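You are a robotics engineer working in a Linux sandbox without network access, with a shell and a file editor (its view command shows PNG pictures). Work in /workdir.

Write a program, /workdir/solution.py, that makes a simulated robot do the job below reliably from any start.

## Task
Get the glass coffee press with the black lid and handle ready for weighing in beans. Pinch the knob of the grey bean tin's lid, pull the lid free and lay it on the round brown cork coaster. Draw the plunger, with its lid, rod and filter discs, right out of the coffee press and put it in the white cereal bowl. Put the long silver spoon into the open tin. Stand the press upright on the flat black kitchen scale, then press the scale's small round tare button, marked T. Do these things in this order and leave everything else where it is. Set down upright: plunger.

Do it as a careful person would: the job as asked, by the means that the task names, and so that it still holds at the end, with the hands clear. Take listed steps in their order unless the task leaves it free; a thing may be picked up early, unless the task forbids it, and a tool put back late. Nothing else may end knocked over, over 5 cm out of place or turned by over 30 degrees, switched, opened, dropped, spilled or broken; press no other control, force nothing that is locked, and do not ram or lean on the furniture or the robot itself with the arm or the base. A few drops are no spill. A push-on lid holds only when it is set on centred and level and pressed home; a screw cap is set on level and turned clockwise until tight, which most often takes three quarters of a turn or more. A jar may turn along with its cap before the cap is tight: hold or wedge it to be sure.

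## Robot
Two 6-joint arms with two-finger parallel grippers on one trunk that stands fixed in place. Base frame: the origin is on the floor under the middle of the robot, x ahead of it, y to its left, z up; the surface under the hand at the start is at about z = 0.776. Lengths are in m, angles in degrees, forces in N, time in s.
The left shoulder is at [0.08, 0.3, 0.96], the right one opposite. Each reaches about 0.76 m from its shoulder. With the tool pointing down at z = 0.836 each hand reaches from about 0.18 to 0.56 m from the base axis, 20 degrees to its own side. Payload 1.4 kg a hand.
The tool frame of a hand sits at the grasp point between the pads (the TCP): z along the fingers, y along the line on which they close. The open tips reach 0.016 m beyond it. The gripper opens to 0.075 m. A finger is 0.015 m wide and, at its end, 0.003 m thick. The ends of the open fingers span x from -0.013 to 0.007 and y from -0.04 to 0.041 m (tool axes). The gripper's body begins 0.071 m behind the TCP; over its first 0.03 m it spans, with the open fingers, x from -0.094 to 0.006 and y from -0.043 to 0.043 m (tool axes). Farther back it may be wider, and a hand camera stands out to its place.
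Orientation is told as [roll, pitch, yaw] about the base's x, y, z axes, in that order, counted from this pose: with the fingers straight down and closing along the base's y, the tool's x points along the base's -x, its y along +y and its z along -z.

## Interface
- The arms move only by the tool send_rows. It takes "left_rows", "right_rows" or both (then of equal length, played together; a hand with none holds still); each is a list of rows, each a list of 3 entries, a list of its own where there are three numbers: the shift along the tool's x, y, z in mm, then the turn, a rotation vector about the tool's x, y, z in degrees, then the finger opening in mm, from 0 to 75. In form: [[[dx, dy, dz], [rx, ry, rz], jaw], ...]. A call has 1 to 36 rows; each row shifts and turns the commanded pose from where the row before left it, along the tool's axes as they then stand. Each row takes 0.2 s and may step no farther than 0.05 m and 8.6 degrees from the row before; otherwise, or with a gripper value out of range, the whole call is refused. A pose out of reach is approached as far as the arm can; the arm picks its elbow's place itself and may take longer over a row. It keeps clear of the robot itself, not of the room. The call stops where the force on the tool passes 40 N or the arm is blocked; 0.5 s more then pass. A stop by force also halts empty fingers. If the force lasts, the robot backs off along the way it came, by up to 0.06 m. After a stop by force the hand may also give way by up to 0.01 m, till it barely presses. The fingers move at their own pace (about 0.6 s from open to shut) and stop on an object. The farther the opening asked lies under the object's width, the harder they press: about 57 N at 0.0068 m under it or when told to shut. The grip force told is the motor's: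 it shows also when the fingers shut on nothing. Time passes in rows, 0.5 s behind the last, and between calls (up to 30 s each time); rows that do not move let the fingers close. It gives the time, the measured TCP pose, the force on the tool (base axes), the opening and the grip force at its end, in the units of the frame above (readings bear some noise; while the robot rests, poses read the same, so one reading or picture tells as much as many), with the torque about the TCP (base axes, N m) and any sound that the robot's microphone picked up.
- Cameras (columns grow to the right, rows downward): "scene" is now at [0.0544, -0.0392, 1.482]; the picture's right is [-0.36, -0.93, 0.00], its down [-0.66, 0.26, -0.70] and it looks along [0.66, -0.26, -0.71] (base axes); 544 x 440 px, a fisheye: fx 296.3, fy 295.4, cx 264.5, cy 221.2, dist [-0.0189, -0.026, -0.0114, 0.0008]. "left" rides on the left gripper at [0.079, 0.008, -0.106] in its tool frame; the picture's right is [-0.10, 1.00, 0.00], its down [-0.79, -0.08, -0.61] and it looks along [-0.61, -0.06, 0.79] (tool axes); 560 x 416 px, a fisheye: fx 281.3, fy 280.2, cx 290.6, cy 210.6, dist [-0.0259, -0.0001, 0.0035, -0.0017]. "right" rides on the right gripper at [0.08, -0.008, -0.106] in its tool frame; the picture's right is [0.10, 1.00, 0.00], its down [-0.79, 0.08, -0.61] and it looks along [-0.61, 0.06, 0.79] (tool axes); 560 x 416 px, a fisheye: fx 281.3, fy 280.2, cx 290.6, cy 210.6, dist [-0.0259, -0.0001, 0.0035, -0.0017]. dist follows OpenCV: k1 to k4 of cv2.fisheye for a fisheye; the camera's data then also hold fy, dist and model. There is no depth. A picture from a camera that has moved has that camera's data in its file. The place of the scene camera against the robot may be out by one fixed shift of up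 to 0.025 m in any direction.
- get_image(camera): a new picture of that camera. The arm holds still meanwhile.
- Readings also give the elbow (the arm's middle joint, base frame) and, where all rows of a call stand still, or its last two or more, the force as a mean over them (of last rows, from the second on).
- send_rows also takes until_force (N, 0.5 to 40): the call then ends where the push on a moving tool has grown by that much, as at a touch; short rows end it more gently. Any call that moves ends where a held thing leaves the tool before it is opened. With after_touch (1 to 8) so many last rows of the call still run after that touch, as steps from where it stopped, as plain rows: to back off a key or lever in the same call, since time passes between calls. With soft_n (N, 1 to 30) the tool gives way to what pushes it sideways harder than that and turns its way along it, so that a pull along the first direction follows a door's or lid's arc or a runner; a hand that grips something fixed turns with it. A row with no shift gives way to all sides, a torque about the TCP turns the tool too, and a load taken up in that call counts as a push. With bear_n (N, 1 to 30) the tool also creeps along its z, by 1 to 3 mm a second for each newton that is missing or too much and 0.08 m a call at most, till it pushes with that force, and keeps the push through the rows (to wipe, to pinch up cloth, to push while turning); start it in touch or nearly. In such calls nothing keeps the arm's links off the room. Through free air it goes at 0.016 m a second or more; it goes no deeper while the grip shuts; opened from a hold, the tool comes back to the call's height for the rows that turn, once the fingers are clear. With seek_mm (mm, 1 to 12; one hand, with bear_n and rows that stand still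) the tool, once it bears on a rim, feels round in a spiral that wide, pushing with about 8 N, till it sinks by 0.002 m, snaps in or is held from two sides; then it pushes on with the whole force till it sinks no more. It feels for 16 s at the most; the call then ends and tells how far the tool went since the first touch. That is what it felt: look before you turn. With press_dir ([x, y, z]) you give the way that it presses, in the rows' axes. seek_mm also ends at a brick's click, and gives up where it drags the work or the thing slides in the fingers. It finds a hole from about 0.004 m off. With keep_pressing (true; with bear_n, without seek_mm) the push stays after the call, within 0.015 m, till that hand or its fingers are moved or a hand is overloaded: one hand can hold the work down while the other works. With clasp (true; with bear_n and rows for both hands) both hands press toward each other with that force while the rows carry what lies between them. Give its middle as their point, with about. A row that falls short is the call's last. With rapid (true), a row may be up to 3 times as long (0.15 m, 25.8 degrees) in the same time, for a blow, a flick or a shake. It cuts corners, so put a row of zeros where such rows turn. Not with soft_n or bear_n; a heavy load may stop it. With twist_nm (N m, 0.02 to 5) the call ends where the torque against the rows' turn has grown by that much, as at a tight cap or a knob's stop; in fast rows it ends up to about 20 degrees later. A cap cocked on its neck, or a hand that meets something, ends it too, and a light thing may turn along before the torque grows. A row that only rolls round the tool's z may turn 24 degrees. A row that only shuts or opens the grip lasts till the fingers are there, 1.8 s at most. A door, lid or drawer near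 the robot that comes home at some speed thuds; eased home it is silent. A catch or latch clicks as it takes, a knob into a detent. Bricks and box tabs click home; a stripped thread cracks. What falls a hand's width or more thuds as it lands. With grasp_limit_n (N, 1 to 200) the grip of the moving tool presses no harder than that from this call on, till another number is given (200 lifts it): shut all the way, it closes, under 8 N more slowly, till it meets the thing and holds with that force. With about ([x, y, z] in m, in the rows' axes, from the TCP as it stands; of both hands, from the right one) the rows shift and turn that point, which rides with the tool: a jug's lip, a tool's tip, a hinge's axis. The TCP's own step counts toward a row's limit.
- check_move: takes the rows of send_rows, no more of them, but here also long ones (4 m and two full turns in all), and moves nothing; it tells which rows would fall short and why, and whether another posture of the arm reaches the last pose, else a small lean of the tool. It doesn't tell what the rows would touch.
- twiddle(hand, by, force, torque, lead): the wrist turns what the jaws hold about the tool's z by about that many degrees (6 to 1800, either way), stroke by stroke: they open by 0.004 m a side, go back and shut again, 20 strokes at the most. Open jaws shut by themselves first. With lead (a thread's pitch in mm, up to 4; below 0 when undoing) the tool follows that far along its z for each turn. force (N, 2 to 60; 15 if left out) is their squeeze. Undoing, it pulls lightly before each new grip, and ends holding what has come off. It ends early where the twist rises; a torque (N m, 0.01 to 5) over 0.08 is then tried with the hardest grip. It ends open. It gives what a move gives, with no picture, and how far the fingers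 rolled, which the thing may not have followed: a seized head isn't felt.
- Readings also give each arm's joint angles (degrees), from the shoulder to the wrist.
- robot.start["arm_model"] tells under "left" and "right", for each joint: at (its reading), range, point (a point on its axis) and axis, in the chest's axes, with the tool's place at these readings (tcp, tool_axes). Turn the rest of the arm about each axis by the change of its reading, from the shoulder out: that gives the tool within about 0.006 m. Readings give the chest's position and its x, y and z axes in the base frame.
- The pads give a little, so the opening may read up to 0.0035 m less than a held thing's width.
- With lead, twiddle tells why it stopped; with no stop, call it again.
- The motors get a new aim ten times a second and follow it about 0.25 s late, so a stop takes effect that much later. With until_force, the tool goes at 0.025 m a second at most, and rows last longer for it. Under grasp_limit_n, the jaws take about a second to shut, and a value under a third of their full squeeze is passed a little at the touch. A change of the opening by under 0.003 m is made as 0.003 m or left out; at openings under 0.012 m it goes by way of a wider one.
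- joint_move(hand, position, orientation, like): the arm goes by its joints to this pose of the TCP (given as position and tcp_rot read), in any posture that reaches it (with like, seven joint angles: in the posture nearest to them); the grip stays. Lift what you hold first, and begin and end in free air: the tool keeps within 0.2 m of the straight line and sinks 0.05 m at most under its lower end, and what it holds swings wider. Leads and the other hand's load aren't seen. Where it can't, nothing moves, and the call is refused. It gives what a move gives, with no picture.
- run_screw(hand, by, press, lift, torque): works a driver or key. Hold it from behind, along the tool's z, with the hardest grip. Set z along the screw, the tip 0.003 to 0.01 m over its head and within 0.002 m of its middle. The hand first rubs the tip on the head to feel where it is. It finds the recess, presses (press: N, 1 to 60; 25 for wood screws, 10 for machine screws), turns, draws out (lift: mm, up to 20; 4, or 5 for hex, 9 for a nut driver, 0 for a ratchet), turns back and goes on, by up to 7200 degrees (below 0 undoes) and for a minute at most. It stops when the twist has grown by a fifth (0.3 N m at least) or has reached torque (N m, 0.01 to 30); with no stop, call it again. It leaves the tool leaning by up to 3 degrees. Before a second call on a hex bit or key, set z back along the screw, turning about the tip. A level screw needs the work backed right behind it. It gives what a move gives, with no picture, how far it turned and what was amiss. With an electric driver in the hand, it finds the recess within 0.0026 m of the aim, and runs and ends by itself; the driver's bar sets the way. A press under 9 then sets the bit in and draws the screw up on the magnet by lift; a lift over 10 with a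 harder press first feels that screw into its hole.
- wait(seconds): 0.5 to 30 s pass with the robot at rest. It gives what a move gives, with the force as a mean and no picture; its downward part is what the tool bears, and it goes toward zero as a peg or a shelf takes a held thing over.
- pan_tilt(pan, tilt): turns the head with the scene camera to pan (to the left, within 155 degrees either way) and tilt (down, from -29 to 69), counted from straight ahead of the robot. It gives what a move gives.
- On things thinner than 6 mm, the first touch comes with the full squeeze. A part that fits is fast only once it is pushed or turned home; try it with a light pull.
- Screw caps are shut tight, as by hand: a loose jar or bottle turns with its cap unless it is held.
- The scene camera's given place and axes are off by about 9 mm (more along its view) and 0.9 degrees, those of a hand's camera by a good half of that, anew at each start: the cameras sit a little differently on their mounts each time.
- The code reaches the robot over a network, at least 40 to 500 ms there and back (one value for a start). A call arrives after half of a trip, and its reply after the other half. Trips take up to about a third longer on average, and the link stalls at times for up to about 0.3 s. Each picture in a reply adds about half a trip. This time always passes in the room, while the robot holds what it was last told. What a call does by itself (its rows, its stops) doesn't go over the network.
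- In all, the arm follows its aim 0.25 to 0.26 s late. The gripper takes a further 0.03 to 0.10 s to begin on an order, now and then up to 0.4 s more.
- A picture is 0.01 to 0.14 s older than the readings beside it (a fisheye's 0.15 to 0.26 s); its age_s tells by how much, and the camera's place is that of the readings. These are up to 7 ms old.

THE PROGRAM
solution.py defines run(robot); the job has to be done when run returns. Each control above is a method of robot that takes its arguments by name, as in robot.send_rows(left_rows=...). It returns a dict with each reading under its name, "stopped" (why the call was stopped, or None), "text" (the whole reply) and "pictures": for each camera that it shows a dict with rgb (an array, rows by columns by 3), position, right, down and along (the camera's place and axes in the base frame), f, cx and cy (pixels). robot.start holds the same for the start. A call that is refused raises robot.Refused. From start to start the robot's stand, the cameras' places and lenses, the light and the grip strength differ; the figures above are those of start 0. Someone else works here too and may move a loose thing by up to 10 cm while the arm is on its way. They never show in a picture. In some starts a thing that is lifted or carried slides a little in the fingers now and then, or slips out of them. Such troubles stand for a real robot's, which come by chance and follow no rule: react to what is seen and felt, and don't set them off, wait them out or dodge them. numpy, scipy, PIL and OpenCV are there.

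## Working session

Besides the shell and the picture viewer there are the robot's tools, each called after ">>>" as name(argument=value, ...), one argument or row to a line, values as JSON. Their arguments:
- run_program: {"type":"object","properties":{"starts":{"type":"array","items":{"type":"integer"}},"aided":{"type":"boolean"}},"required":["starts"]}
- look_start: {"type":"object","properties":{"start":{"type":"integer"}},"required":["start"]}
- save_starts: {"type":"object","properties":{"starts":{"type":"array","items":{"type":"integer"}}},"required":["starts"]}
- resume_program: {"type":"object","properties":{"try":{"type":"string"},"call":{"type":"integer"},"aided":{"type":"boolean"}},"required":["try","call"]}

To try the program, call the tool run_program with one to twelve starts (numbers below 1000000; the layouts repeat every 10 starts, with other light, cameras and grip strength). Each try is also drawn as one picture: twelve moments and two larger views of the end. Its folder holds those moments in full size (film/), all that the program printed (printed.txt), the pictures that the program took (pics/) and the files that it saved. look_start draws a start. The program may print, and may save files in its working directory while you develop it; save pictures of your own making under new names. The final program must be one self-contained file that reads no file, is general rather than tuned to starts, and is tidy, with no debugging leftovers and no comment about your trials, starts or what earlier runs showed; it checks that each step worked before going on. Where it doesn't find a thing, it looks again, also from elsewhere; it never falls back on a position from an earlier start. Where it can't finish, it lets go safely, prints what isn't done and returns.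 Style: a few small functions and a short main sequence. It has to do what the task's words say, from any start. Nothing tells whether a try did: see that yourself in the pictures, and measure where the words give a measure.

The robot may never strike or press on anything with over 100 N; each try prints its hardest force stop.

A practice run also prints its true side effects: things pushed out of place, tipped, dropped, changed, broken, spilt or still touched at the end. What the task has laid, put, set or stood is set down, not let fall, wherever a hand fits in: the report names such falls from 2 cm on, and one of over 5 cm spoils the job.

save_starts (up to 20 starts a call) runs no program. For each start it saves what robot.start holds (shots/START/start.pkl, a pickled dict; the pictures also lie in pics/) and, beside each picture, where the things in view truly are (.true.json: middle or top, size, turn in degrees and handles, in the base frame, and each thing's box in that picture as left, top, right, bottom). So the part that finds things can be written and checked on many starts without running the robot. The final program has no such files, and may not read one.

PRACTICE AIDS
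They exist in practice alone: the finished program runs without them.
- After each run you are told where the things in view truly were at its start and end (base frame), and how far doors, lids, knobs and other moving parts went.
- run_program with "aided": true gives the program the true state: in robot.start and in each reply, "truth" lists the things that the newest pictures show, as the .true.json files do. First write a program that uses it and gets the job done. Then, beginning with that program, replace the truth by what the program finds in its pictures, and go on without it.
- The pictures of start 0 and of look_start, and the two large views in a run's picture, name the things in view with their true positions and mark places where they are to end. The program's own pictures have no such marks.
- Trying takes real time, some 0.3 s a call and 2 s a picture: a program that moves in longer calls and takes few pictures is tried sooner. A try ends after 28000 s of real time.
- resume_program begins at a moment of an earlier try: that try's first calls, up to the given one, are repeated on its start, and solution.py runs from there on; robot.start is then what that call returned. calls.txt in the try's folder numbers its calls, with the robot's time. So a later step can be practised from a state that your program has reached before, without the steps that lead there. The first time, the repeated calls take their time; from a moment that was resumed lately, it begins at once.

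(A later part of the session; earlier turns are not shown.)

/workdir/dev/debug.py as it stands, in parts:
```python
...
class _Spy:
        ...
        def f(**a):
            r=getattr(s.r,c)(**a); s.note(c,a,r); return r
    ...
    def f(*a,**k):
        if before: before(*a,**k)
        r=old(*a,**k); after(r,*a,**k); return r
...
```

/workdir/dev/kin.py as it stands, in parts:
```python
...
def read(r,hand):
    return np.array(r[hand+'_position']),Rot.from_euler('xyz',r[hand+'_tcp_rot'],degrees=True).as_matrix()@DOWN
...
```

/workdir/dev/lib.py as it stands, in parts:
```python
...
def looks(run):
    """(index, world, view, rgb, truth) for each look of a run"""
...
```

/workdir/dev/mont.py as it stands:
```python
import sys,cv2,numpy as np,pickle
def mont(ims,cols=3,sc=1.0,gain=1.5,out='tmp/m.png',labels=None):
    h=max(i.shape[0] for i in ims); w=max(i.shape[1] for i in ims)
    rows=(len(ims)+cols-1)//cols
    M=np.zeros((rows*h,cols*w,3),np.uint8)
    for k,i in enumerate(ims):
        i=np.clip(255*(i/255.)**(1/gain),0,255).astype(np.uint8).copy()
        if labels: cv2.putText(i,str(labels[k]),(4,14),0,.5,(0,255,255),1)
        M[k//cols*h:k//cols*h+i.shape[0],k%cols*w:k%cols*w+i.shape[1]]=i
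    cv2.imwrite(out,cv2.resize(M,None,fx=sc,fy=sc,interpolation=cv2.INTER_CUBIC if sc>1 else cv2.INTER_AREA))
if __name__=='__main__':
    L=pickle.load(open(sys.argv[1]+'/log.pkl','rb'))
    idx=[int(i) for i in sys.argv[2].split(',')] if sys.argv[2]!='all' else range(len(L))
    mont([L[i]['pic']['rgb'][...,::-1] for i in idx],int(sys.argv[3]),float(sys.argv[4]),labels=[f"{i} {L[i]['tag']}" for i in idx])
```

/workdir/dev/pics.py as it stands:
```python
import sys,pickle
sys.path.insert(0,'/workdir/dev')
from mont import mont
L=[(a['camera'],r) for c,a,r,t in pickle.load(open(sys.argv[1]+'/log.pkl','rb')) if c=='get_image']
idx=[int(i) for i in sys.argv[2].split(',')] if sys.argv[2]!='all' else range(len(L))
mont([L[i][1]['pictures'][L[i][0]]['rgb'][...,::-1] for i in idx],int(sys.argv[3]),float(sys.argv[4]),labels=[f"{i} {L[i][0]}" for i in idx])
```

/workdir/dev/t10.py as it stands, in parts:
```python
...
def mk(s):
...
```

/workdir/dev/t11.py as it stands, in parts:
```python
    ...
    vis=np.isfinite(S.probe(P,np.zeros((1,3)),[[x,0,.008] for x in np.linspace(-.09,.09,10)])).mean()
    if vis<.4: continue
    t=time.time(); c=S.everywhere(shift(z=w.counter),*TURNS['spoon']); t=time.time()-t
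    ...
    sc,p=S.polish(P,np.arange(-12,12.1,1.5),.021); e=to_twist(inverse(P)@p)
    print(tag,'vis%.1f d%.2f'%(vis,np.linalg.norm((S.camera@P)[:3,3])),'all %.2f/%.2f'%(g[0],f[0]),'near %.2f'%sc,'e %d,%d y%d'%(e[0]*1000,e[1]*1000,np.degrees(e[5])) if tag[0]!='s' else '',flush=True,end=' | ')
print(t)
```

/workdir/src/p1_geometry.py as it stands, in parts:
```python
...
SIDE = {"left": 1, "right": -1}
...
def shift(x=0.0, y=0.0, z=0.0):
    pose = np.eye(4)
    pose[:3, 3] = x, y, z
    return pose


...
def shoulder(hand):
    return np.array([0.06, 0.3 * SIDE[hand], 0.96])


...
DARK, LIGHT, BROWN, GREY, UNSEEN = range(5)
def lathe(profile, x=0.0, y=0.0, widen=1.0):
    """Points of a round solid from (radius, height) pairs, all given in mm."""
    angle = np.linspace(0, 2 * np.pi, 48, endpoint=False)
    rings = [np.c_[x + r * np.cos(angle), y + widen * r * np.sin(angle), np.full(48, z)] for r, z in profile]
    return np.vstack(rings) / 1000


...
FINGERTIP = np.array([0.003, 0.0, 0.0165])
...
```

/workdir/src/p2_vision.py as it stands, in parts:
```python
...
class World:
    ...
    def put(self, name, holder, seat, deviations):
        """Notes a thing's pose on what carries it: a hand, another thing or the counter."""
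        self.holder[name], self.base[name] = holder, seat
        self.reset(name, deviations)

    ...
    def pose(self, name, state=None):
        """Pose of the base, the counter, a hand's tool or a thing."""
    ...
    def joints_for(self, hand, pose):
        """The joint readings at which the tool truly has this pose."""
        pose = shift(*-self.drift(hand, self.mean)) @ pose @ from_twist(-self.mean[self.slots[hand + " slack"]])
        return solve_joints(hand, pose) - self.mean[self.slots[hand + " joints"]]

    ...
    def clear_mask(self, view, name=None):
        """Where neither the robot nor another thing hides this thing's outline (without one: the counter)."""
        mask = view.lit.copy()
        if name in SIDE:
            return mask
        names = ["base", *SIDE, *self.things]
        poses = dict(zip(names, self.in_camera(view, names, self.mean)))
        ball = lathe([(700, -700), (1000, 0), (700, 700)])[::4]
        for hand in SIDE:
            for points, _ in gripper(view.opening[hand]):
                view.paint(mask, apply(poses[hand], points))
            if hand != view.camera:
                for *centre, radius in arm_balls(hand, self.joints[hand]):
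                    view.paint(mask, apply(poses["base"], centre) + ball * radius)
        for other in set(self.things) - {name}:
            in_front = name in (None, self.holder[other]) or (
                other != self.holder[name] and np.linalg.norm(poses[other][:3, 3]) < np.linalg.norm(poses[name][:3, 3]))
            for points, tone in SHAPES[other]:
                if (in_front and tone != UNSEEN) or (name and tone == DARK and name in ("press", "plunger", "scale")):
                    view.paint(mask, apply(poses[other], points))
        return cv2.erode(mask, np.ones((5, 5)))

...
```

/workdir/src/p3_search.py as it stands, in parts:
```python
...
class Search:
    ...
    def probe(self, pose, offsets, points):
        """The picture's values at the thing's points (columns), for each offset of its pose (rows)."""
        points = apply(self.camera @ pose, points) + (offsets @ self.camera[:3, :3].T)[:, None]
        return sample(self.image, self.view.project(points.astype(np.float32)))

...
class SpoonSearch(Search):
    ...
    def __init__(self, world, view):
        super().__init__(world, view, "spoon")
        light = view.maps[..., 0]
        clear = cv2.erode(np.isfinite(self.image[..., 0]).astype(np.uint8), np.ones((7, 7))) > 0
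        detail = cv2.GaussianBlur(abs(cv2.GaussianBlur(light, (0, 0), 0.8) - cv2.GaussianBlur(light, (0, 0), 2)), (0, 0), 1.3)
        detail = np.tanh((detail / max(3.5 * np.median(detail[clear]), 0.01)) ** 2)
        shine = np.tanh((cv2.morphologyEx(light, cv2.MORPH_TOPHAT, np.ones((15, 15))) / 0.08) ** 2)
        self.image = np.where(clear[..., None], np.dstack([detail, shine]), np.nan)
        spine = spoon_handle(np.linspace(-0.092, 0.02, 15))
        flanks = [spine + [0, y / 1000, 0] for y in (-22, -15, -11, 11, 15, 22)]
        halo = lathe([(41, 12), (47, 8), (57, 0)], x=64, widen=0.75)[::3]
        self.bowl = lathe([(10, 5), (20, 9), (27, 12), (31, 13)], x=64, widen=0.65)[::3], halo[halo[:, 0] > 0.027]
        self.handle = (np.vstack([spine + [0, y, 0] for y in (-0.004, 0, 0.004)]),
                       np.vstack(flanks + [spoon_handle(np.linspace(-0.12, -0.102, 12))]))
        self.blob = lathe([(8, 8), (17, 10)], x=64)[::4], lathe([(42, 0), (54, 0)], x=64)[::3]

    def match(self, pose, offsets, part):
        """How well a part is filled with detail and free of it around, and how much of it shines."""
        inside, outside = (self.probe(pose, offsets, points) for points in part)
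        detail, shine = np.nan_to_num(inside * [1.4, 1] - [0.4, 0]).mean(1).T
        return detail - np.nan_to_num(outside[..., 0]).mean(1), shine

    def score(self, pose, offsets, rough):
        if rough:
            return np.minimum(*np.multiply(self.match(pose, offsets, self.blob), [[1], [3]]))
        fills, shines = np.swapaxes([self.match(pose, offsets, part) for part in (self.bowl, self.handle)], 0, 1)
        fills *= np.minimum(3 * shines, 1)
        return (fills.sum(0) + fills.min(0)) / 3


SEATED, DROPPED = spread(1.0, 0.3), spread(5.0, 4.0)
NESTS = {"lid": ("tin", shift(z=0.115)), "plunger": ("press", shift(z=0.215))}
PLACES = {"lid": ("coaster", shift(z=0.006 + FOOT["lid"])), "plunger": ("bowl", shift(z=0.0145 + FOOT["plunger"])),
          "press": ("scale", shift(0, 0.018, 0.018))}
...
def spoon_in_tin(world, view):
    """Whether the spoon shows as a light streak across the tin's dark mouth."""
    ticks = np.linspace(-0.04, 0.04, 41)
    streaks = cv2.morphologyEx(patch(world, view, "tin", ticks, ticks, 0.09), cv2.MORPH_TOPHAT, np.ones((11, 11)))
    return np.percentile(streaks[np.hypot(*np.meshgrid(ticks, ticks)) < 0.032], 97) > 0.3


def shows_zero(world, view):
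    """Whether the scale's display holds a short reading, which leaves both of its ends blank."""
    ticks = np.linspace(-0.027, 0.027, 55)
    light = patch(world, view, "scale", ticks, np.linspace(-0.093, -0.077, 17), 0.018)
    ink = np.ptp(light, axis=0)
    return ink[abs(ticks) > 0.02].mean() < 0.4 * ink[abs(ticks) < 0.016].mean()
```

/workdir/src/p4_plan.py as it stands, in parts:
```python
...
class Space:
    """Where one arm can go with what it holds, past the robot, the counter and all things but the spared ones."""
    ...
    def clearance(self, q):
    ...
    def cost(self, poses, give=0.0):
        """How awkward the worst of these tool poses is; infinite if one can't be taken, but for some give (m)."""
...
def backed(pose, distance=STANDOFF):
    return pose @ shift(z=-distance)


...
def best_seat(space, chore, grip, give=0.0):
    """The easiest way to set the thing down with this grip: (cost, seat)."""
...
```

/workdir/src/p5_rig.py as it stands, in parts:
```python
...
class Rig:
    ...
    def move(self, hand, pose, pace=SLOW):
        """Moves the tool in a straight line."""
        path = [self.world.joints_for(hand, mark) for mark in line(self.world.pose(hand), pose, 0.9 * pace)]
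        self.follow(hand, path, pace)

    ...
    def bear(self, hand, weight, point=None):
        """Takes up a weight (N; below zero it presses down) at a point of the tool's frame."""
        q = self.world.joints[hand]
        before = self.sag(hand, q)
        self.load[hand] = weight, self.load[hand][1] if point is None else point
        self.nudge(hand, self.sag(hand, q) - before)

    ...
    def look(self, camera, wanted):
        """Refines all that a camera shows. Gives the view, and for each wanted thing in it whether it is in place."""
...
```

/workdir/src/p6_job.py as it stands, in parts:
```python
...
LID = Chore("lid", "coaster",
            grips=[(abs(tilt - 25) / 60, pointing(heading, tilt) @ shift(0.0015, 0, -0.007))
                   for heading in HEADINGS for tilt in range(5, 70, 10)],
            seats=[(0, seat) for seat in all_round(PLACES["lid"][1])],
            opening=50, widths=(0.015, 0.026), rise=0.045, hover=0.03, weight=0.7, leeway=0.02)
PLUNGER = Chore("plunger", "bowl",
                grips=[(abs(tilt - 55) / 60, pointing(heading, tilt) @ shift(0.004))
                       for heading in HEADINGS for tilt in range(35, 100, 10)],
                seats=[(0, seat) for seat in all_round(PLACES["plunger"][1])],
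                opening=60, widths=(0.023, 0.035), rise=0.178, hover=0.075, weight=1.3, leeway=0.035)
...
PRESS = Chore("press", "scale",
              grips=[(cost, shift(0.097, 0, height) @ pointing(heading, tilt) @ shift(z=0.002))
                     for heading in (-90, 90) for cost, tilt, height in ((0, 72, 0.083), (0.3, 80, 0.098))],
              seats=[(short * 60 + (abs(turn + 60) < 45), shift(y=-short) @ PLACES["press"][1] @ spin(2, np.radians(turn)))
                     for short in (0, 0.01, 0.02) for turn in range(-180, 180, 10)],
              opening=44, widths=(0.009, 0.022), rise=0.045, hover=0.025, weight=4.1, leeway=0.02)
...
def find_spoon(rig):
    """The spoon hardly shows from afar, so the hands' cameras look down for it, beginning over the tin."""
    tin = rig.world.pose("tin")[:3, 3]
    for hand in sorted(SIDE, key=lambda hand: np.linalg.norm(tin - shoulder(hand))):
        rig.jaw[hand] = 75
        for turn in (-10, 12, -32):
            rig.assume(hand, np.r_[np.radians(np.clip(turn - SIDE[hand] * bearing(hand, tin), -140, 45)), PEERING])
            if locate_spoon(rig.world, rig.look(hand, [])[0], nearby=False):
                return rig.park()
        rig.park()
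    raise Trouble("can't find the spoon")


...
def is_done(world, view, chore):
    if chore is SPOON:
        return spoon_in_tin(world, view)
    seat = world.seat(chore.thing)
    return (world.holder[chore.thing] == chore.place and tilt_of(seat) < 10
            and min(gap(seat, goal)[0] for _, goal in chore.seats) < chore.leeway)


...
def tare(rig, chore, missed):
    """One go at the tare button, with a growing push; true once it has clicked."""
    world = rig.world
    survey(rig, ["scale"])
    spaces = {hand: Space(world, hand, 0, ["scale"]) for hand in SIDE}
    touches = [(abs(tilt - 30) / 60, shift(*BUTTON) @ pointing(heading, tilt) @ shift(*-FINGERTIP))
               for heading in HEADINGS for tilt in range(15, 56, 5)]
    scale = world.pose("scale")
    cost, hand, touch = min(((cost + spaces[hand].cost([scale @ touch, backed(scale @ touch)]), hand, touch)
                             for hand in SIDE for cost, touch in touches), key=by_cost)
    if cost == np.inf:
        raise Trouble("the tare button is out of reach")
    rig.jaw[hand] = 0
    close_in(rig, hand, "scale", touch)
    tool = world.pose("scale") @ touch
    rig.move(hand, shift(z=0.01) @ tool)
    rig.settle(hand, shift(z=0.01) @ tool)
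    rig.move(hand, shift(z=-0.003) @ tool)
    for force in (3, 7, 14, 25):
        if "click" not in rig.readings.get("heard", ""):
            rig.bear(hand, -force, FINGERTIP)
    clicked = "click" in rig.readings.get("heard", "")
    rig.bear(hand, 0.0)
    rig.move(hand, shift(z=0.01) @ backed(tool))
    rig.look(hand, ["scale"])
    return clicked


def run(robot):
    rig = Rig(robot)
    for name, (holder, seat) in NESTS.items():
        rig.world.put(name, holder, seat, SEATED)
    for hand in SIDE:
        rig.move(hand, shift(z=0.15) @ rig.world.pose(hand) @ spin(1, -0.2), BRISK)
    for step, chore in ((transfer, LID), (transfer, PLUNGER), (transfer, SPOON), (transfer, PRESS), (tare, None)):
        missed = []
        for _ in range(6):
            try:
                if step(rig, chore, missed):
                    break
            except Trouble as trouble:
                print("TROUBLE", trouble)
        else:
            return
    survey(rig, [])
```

```bash
cd /workdir && python - <<'E'
s=open('src/p3_search.py').read()
a=s.index('    def match(self'); b=s.index('SEATED, DROPPED')
s=s[:a]+'''    def match(self, pose, offsets, part):
        """How well a part is filled with detail, some of it light, and is free of detail around."""
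        inside, outside = (np.nansum(values, 1) / np.maximum(np.isfinite(values).sum(1), 0.5 * values.shape[1])
                           for values in (self.probe(pose, offsets, points) for points in part))
        return (inside[:, 0] - 1.5 * outside[:, 0]) * np.minimum(4 * inside[:, 1], 1)

    def score(self, pose, offsets, rough):
        if rough:
            return self.match(pose, offsets, self.blob)
        bowl, handle = self.match(pose, offsets, self.bowl), self.match(pose, offsets, self.handle)
        return (handle + 2 * np.minimum(bowl, handle)) / 3 if 0 else (bowl + handle + 2 * np.minimum(bowl, handle)) / 4


'''+s[b:]
s=s.replace("(handle + 2 * np.minimum(bowl, handle)) / 3 if 0 else ","")
s=s.replace("halo = lathe([(41, 12), (47, 8), (57, 0)], x=64, widen=0.75)[::3]","halo = lathe([(38, 13), (44, 12), (55, 0)], x=64, widen=0.72)[::3]").replace("halo[halo[:, 0] > 0.027]","halo[(halo[:, 0] > 0.064) | (abs(halo[:, 1]) > 0.01)]")
open('src/p3_search.py','w').write(s)
s=open('src/p2_vision.py').read()
s=s.replace('''                if (in_front and tone != UNSEEN) or (name and tone == DARK and name in ("press", "plunger", "scale")):
''','''                if (in_front and tone != UNSEEN) or (tone == DARK and name in ("press", "plunger", "scale")):
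''')
open('src/p2_vision.py','w').write(s)
s=open('src/p6_job.py').read()
s=s.replace('''        rig.jaw[hand] = 75
        for turn in (-10, 12, -32):''','''        rig.jaw[hand] = 15
        for turn in (-42, -15, -70):''')
s=s.replace('''        return spoon_in_tin(world, view)''','''        return spoon_in_tin(world, view)''')
a=s.index('    for force in (3, 7, 14, 25):'); b=s.index('def run(')
s=s[:a]+'''    heard = rig.readings.get("heard", "")
    for force in (4, 8, 15, 26):
        rig.bear(hand, -force, FINGERTIP)
        if "click" in heard + rig.readings.get("heard", ""):
            break
    rig.bear(hand, 0.0)
    rig.move(hand, shift(z=0.01) @ backed(tool))
    return shows_zero(world, rig.look(hand, ["scale"])[0])


'''+s[b:]
s=s.replace("with a growing push; true once it has clicked.","with a push that grows till it clicks; true once the scale shows zero.")
open('src/p6_job.py','w').write(s)
s=open('dev/t11.py').read()
s=s.replace("%(g[0],f[0]),","%(g[0],f[0]),np.round((f[1]-P)[:2,3],2) if f[0]>.35 else '',").replace("if vis<.4: continue","if vis<.4 or np.linalg.norm((S.camera@P)[:3,3])>.55 and v.opening[v.camera]>.05: continue")
open('dev/t11.py','w').write(s)
E
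(OMP_NUM_THREADS=1 python dev/t11.py '016*' | sed 's/_start/_/g' > tmp/a.txt &  OMP_NUM_THREADS=1 python dev/t11.py '014*' | sed 's/_start/_/g' > tmp/b.txt; wait); cat tmp/a.txt tmp/b.txt
cat > /tmp/a.py <<'E'
import sys; sys.path.insert(0,'dev')
from t10 import *
for s in (5,9,11,12,27,34,45,54):
    w=mk(s); w.put('lid','coaster',LID.seats[0][1],SEATED); w.put('plunger','bowl',PLUNGER.seats[0][1],SEATED)
    for h in SIDE:
        if np.linalg.norm(w.pose('press')[:3,3]-shoulder(h))>.7: continue
        S=Space(w,h,9,['press']); P=w.pose('press')
        print(s,h,'pan r %.3f'%np.linalg.norm(((w.pose('scale')@PLACES['press'][1])[:3,3]-shoulder(h))[:2]),[('%.1f'%S.cost([P@g,backed(P@g),shift(z=.045)@P@g]),'%.1f'%best_seat(S,PRESS,g)[0]) for c,g in PRESS.grips])
for n,w,v,rgb,T in looks('runs/016_start9'): pass
S=Space(w,'right',9,['press']); P=w.pose('press'); print(np.degrees(S.offsets),S.drift)
for c,g in PRESS.grips[2:]:
    q=w.joints_for('right',P@g); print(np.round(np.degrees(q)),S.clearance(q),S.clearance(w.joints_for('right',backed(P@g))),best_seat(S,PRESS,g)[0])
E
OMP_NUM_THREADS=1 python /tmp/a.py
```

```text
6_0:18 vis1.0 d0.26 all 0.57/0.44 [-0.  0.] near 0.60 e -8,-5 y1 | 6_0:19 vis0.9 d0.18 all 0.59/0.47 [ 0. -0.] near 0.58 e -18,0 y1 | 6_2:18 vis1.0 d0.28 all 0.58/0.39 [ 0. -0.] near 0.59 e 0,0 y3 | 6_2:19 vis1.0 d0.19 all 0.63/0.50 [0. 0.] near 0.64 e -6,0 y1 | 6_4:18 vis1.0 d0.26 all 0.65/0.45 [ 0.   -0.01] near 0.68 e -2,0 y3 | 6_4:19 vis1.0 d0.18 all 0.66/0.54 [0. 0.] near 0.63 e -8,0 y0 | 6_4:22 vis1.0 d0.26 all 0.68/0.41 [ 0. -0.] near 0.68 e -5,0 y3 | 6_4:23 vis1.0 d0.18 all 0.61/0.52 [ 0. -0.] near 0.63 e -11,1 y1 | 6_6:18 vis1.0 d0.25 all 0.55/0.41 [ 0. -0.] near 0.56 e -14,-1 y1 | 6_6:19 vis0.9 d0.17 all 0.52/0.43 [0. 0.] near 0.51 e -14,0 y0 |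 6_8:17 vis0.5 d0.47 all 0.30/0.24  near 0.30 e 11,0 y6 | 6_8:18 vis1.0 d0.26 all 0.59/0.39 [ 0.   -0.01] near 0.61 e -6,0 y1 | 6_8:19 vis1.0 d0.17 all 0.54/0.45 [0.   0.01] near 0.54 e -6,2 y3 | 1.4557268619537354
4_1:15 vis0.9 d0.26 all 0.62/0.43 [ 0. -0.] near 0.61 e -6,2 y3 | 4_1:16 vis1.0 d0.21 all 0.66/0.36 [ 0. -0.] near 0.66 e -2,-2 y1 | 4_1:18 vis0.7 d0.26 all 0.63/0.37 [-0.18  0.39] near 0.62 e -2,-1 y1 | 4_1:19 vis1.0 d0.18 all 0.55/0.45 [-0.    0.01] near 0.56 e -2,-1 y-1 | 4_3:15 vis0.9 d0.27 all 0.65/0.45 [ 0.01 -0.01] near 0.67 e -3,2 y2 | 4_3:16 vis1.0 d0.21 all 0.59/0.44 [-0.01 -0.02] near 0.60 e 8,-8 y1 | 4_3:18 vis0.9 d0.26 all 0.64/0.29  near 0.64 e -1,2 y2 | 4_3:19 vis1.0 d0.18 all 0.64/0.49 [ 0.   -0.01] near 0.63 e -7,0 y2 | 4_5:15 vis0.6 d0.27 all 0.29/0.19  near 0.23 e -14,0 y3 | 4_5:16 vis0.5 d0.19 all 0.00/0.24  near 0.15 e 17,3 y0 | 1.3816173076629639
5 right pan r 0.767 [('inf', '1.1'), ('inf', '0.7'), ('0.8', '2.0'), ('0.7', '1.1')]
9 right pan r 0.732 [('inf', '0.3'), ('inf', '0.4'), ('0.8', '0.3'), ('0.8', '0.4')]
11 right pan r 0.751 [('inf', '0.5'), ('inf', '0.5'), ('0.8', '1.0'), ('0.7', '0.5')]
12 left pan r 0.635 [('inf', '0.1'), ('inf', '0.2'), ('1.4', '0.4'), ('1.5', '0.5')]
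27 right pan r 0.614 [('inf', '0.2'), ('inf', '0.4'), ('inf', '0.1'), ('inf', '0.3')]
34 right pan r 0.772 [('inf', '1.4'), ('inf', '0.8'), ('0.8', '2.4'), ('0.7', '1.4')]
45 right pan r 0.767 [('inf', '1.1'), ('inf', '0.7'), ('0.8', '2.0'), ('0.7', '1.1')]
54 right pan r 0.772 [('inf', '1.4'), ('inf', '0.8'), ('0.8', '2.4'), ('0.7', '1.4')]
[-0.16425247  0.13428007 -0.82087042  2.37995018 -2.54506823 -2.37516884] [ 0.00647806 -0.00500788 -0.00469987]
[ -28.   84.   15.  109.   23. -118.] -0.03439120424061311 -0.037027281949387716 0.29640697770135677
[ -29.   86.   15.  127.   17. -137.] -0.0199049354633492 -0.02141362688429333 0.38198673287260043
```

```bash
cd /workdir && grep -E 'locate press|search press' runs/016_start9/out.txt | cut -c1-200; grep -oE 'look [0-9]+ [a-z]+|press:[^ ]* [^ ]*' runs/016_start9/out.txt | head -32 | tr '\n' ' '; python dev/pics.py runs/016_start9 0,9,10 3 1
```

```text
    search press [(0.54, [0.55, -0.43]), (0.25, [0.17, 0.05]), (0.22, [0.53, -0.44])]
  locate press True counter press:0.74/93(38,13,-2 y79) plunger:0.89/34(10,-5,-3) 
look 0 scene press:0.74/93(38,13,-2 y79) look 1 right press:0.55/38(35,16,-5 y77) look 2 right press:0.35/52w0.37(33,16,-5 y77) look 3 right look 4 right look 5 scene look 6 right look 7 scene press:0.70/83(33,16,-4 y77) look 8 scene press:0.67/81(34,16,-4 y78) look 9 right look 10 right look 11 right look 12 right look 13 scene press:0.57/138(34,19,-4 y80) look 14 right look 15 scene press:0.59/139(34,19,-3 y79) look 16 scene press:0.61/139(34,19,-3 y79) look 17 scene press:0.61/139(34,18,-3 y78) look 18 scene press:0.62/139(34,18,-3 y78) look 19 scene press:0.61/139(34,18,-3 y78) look 20 scene 
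```

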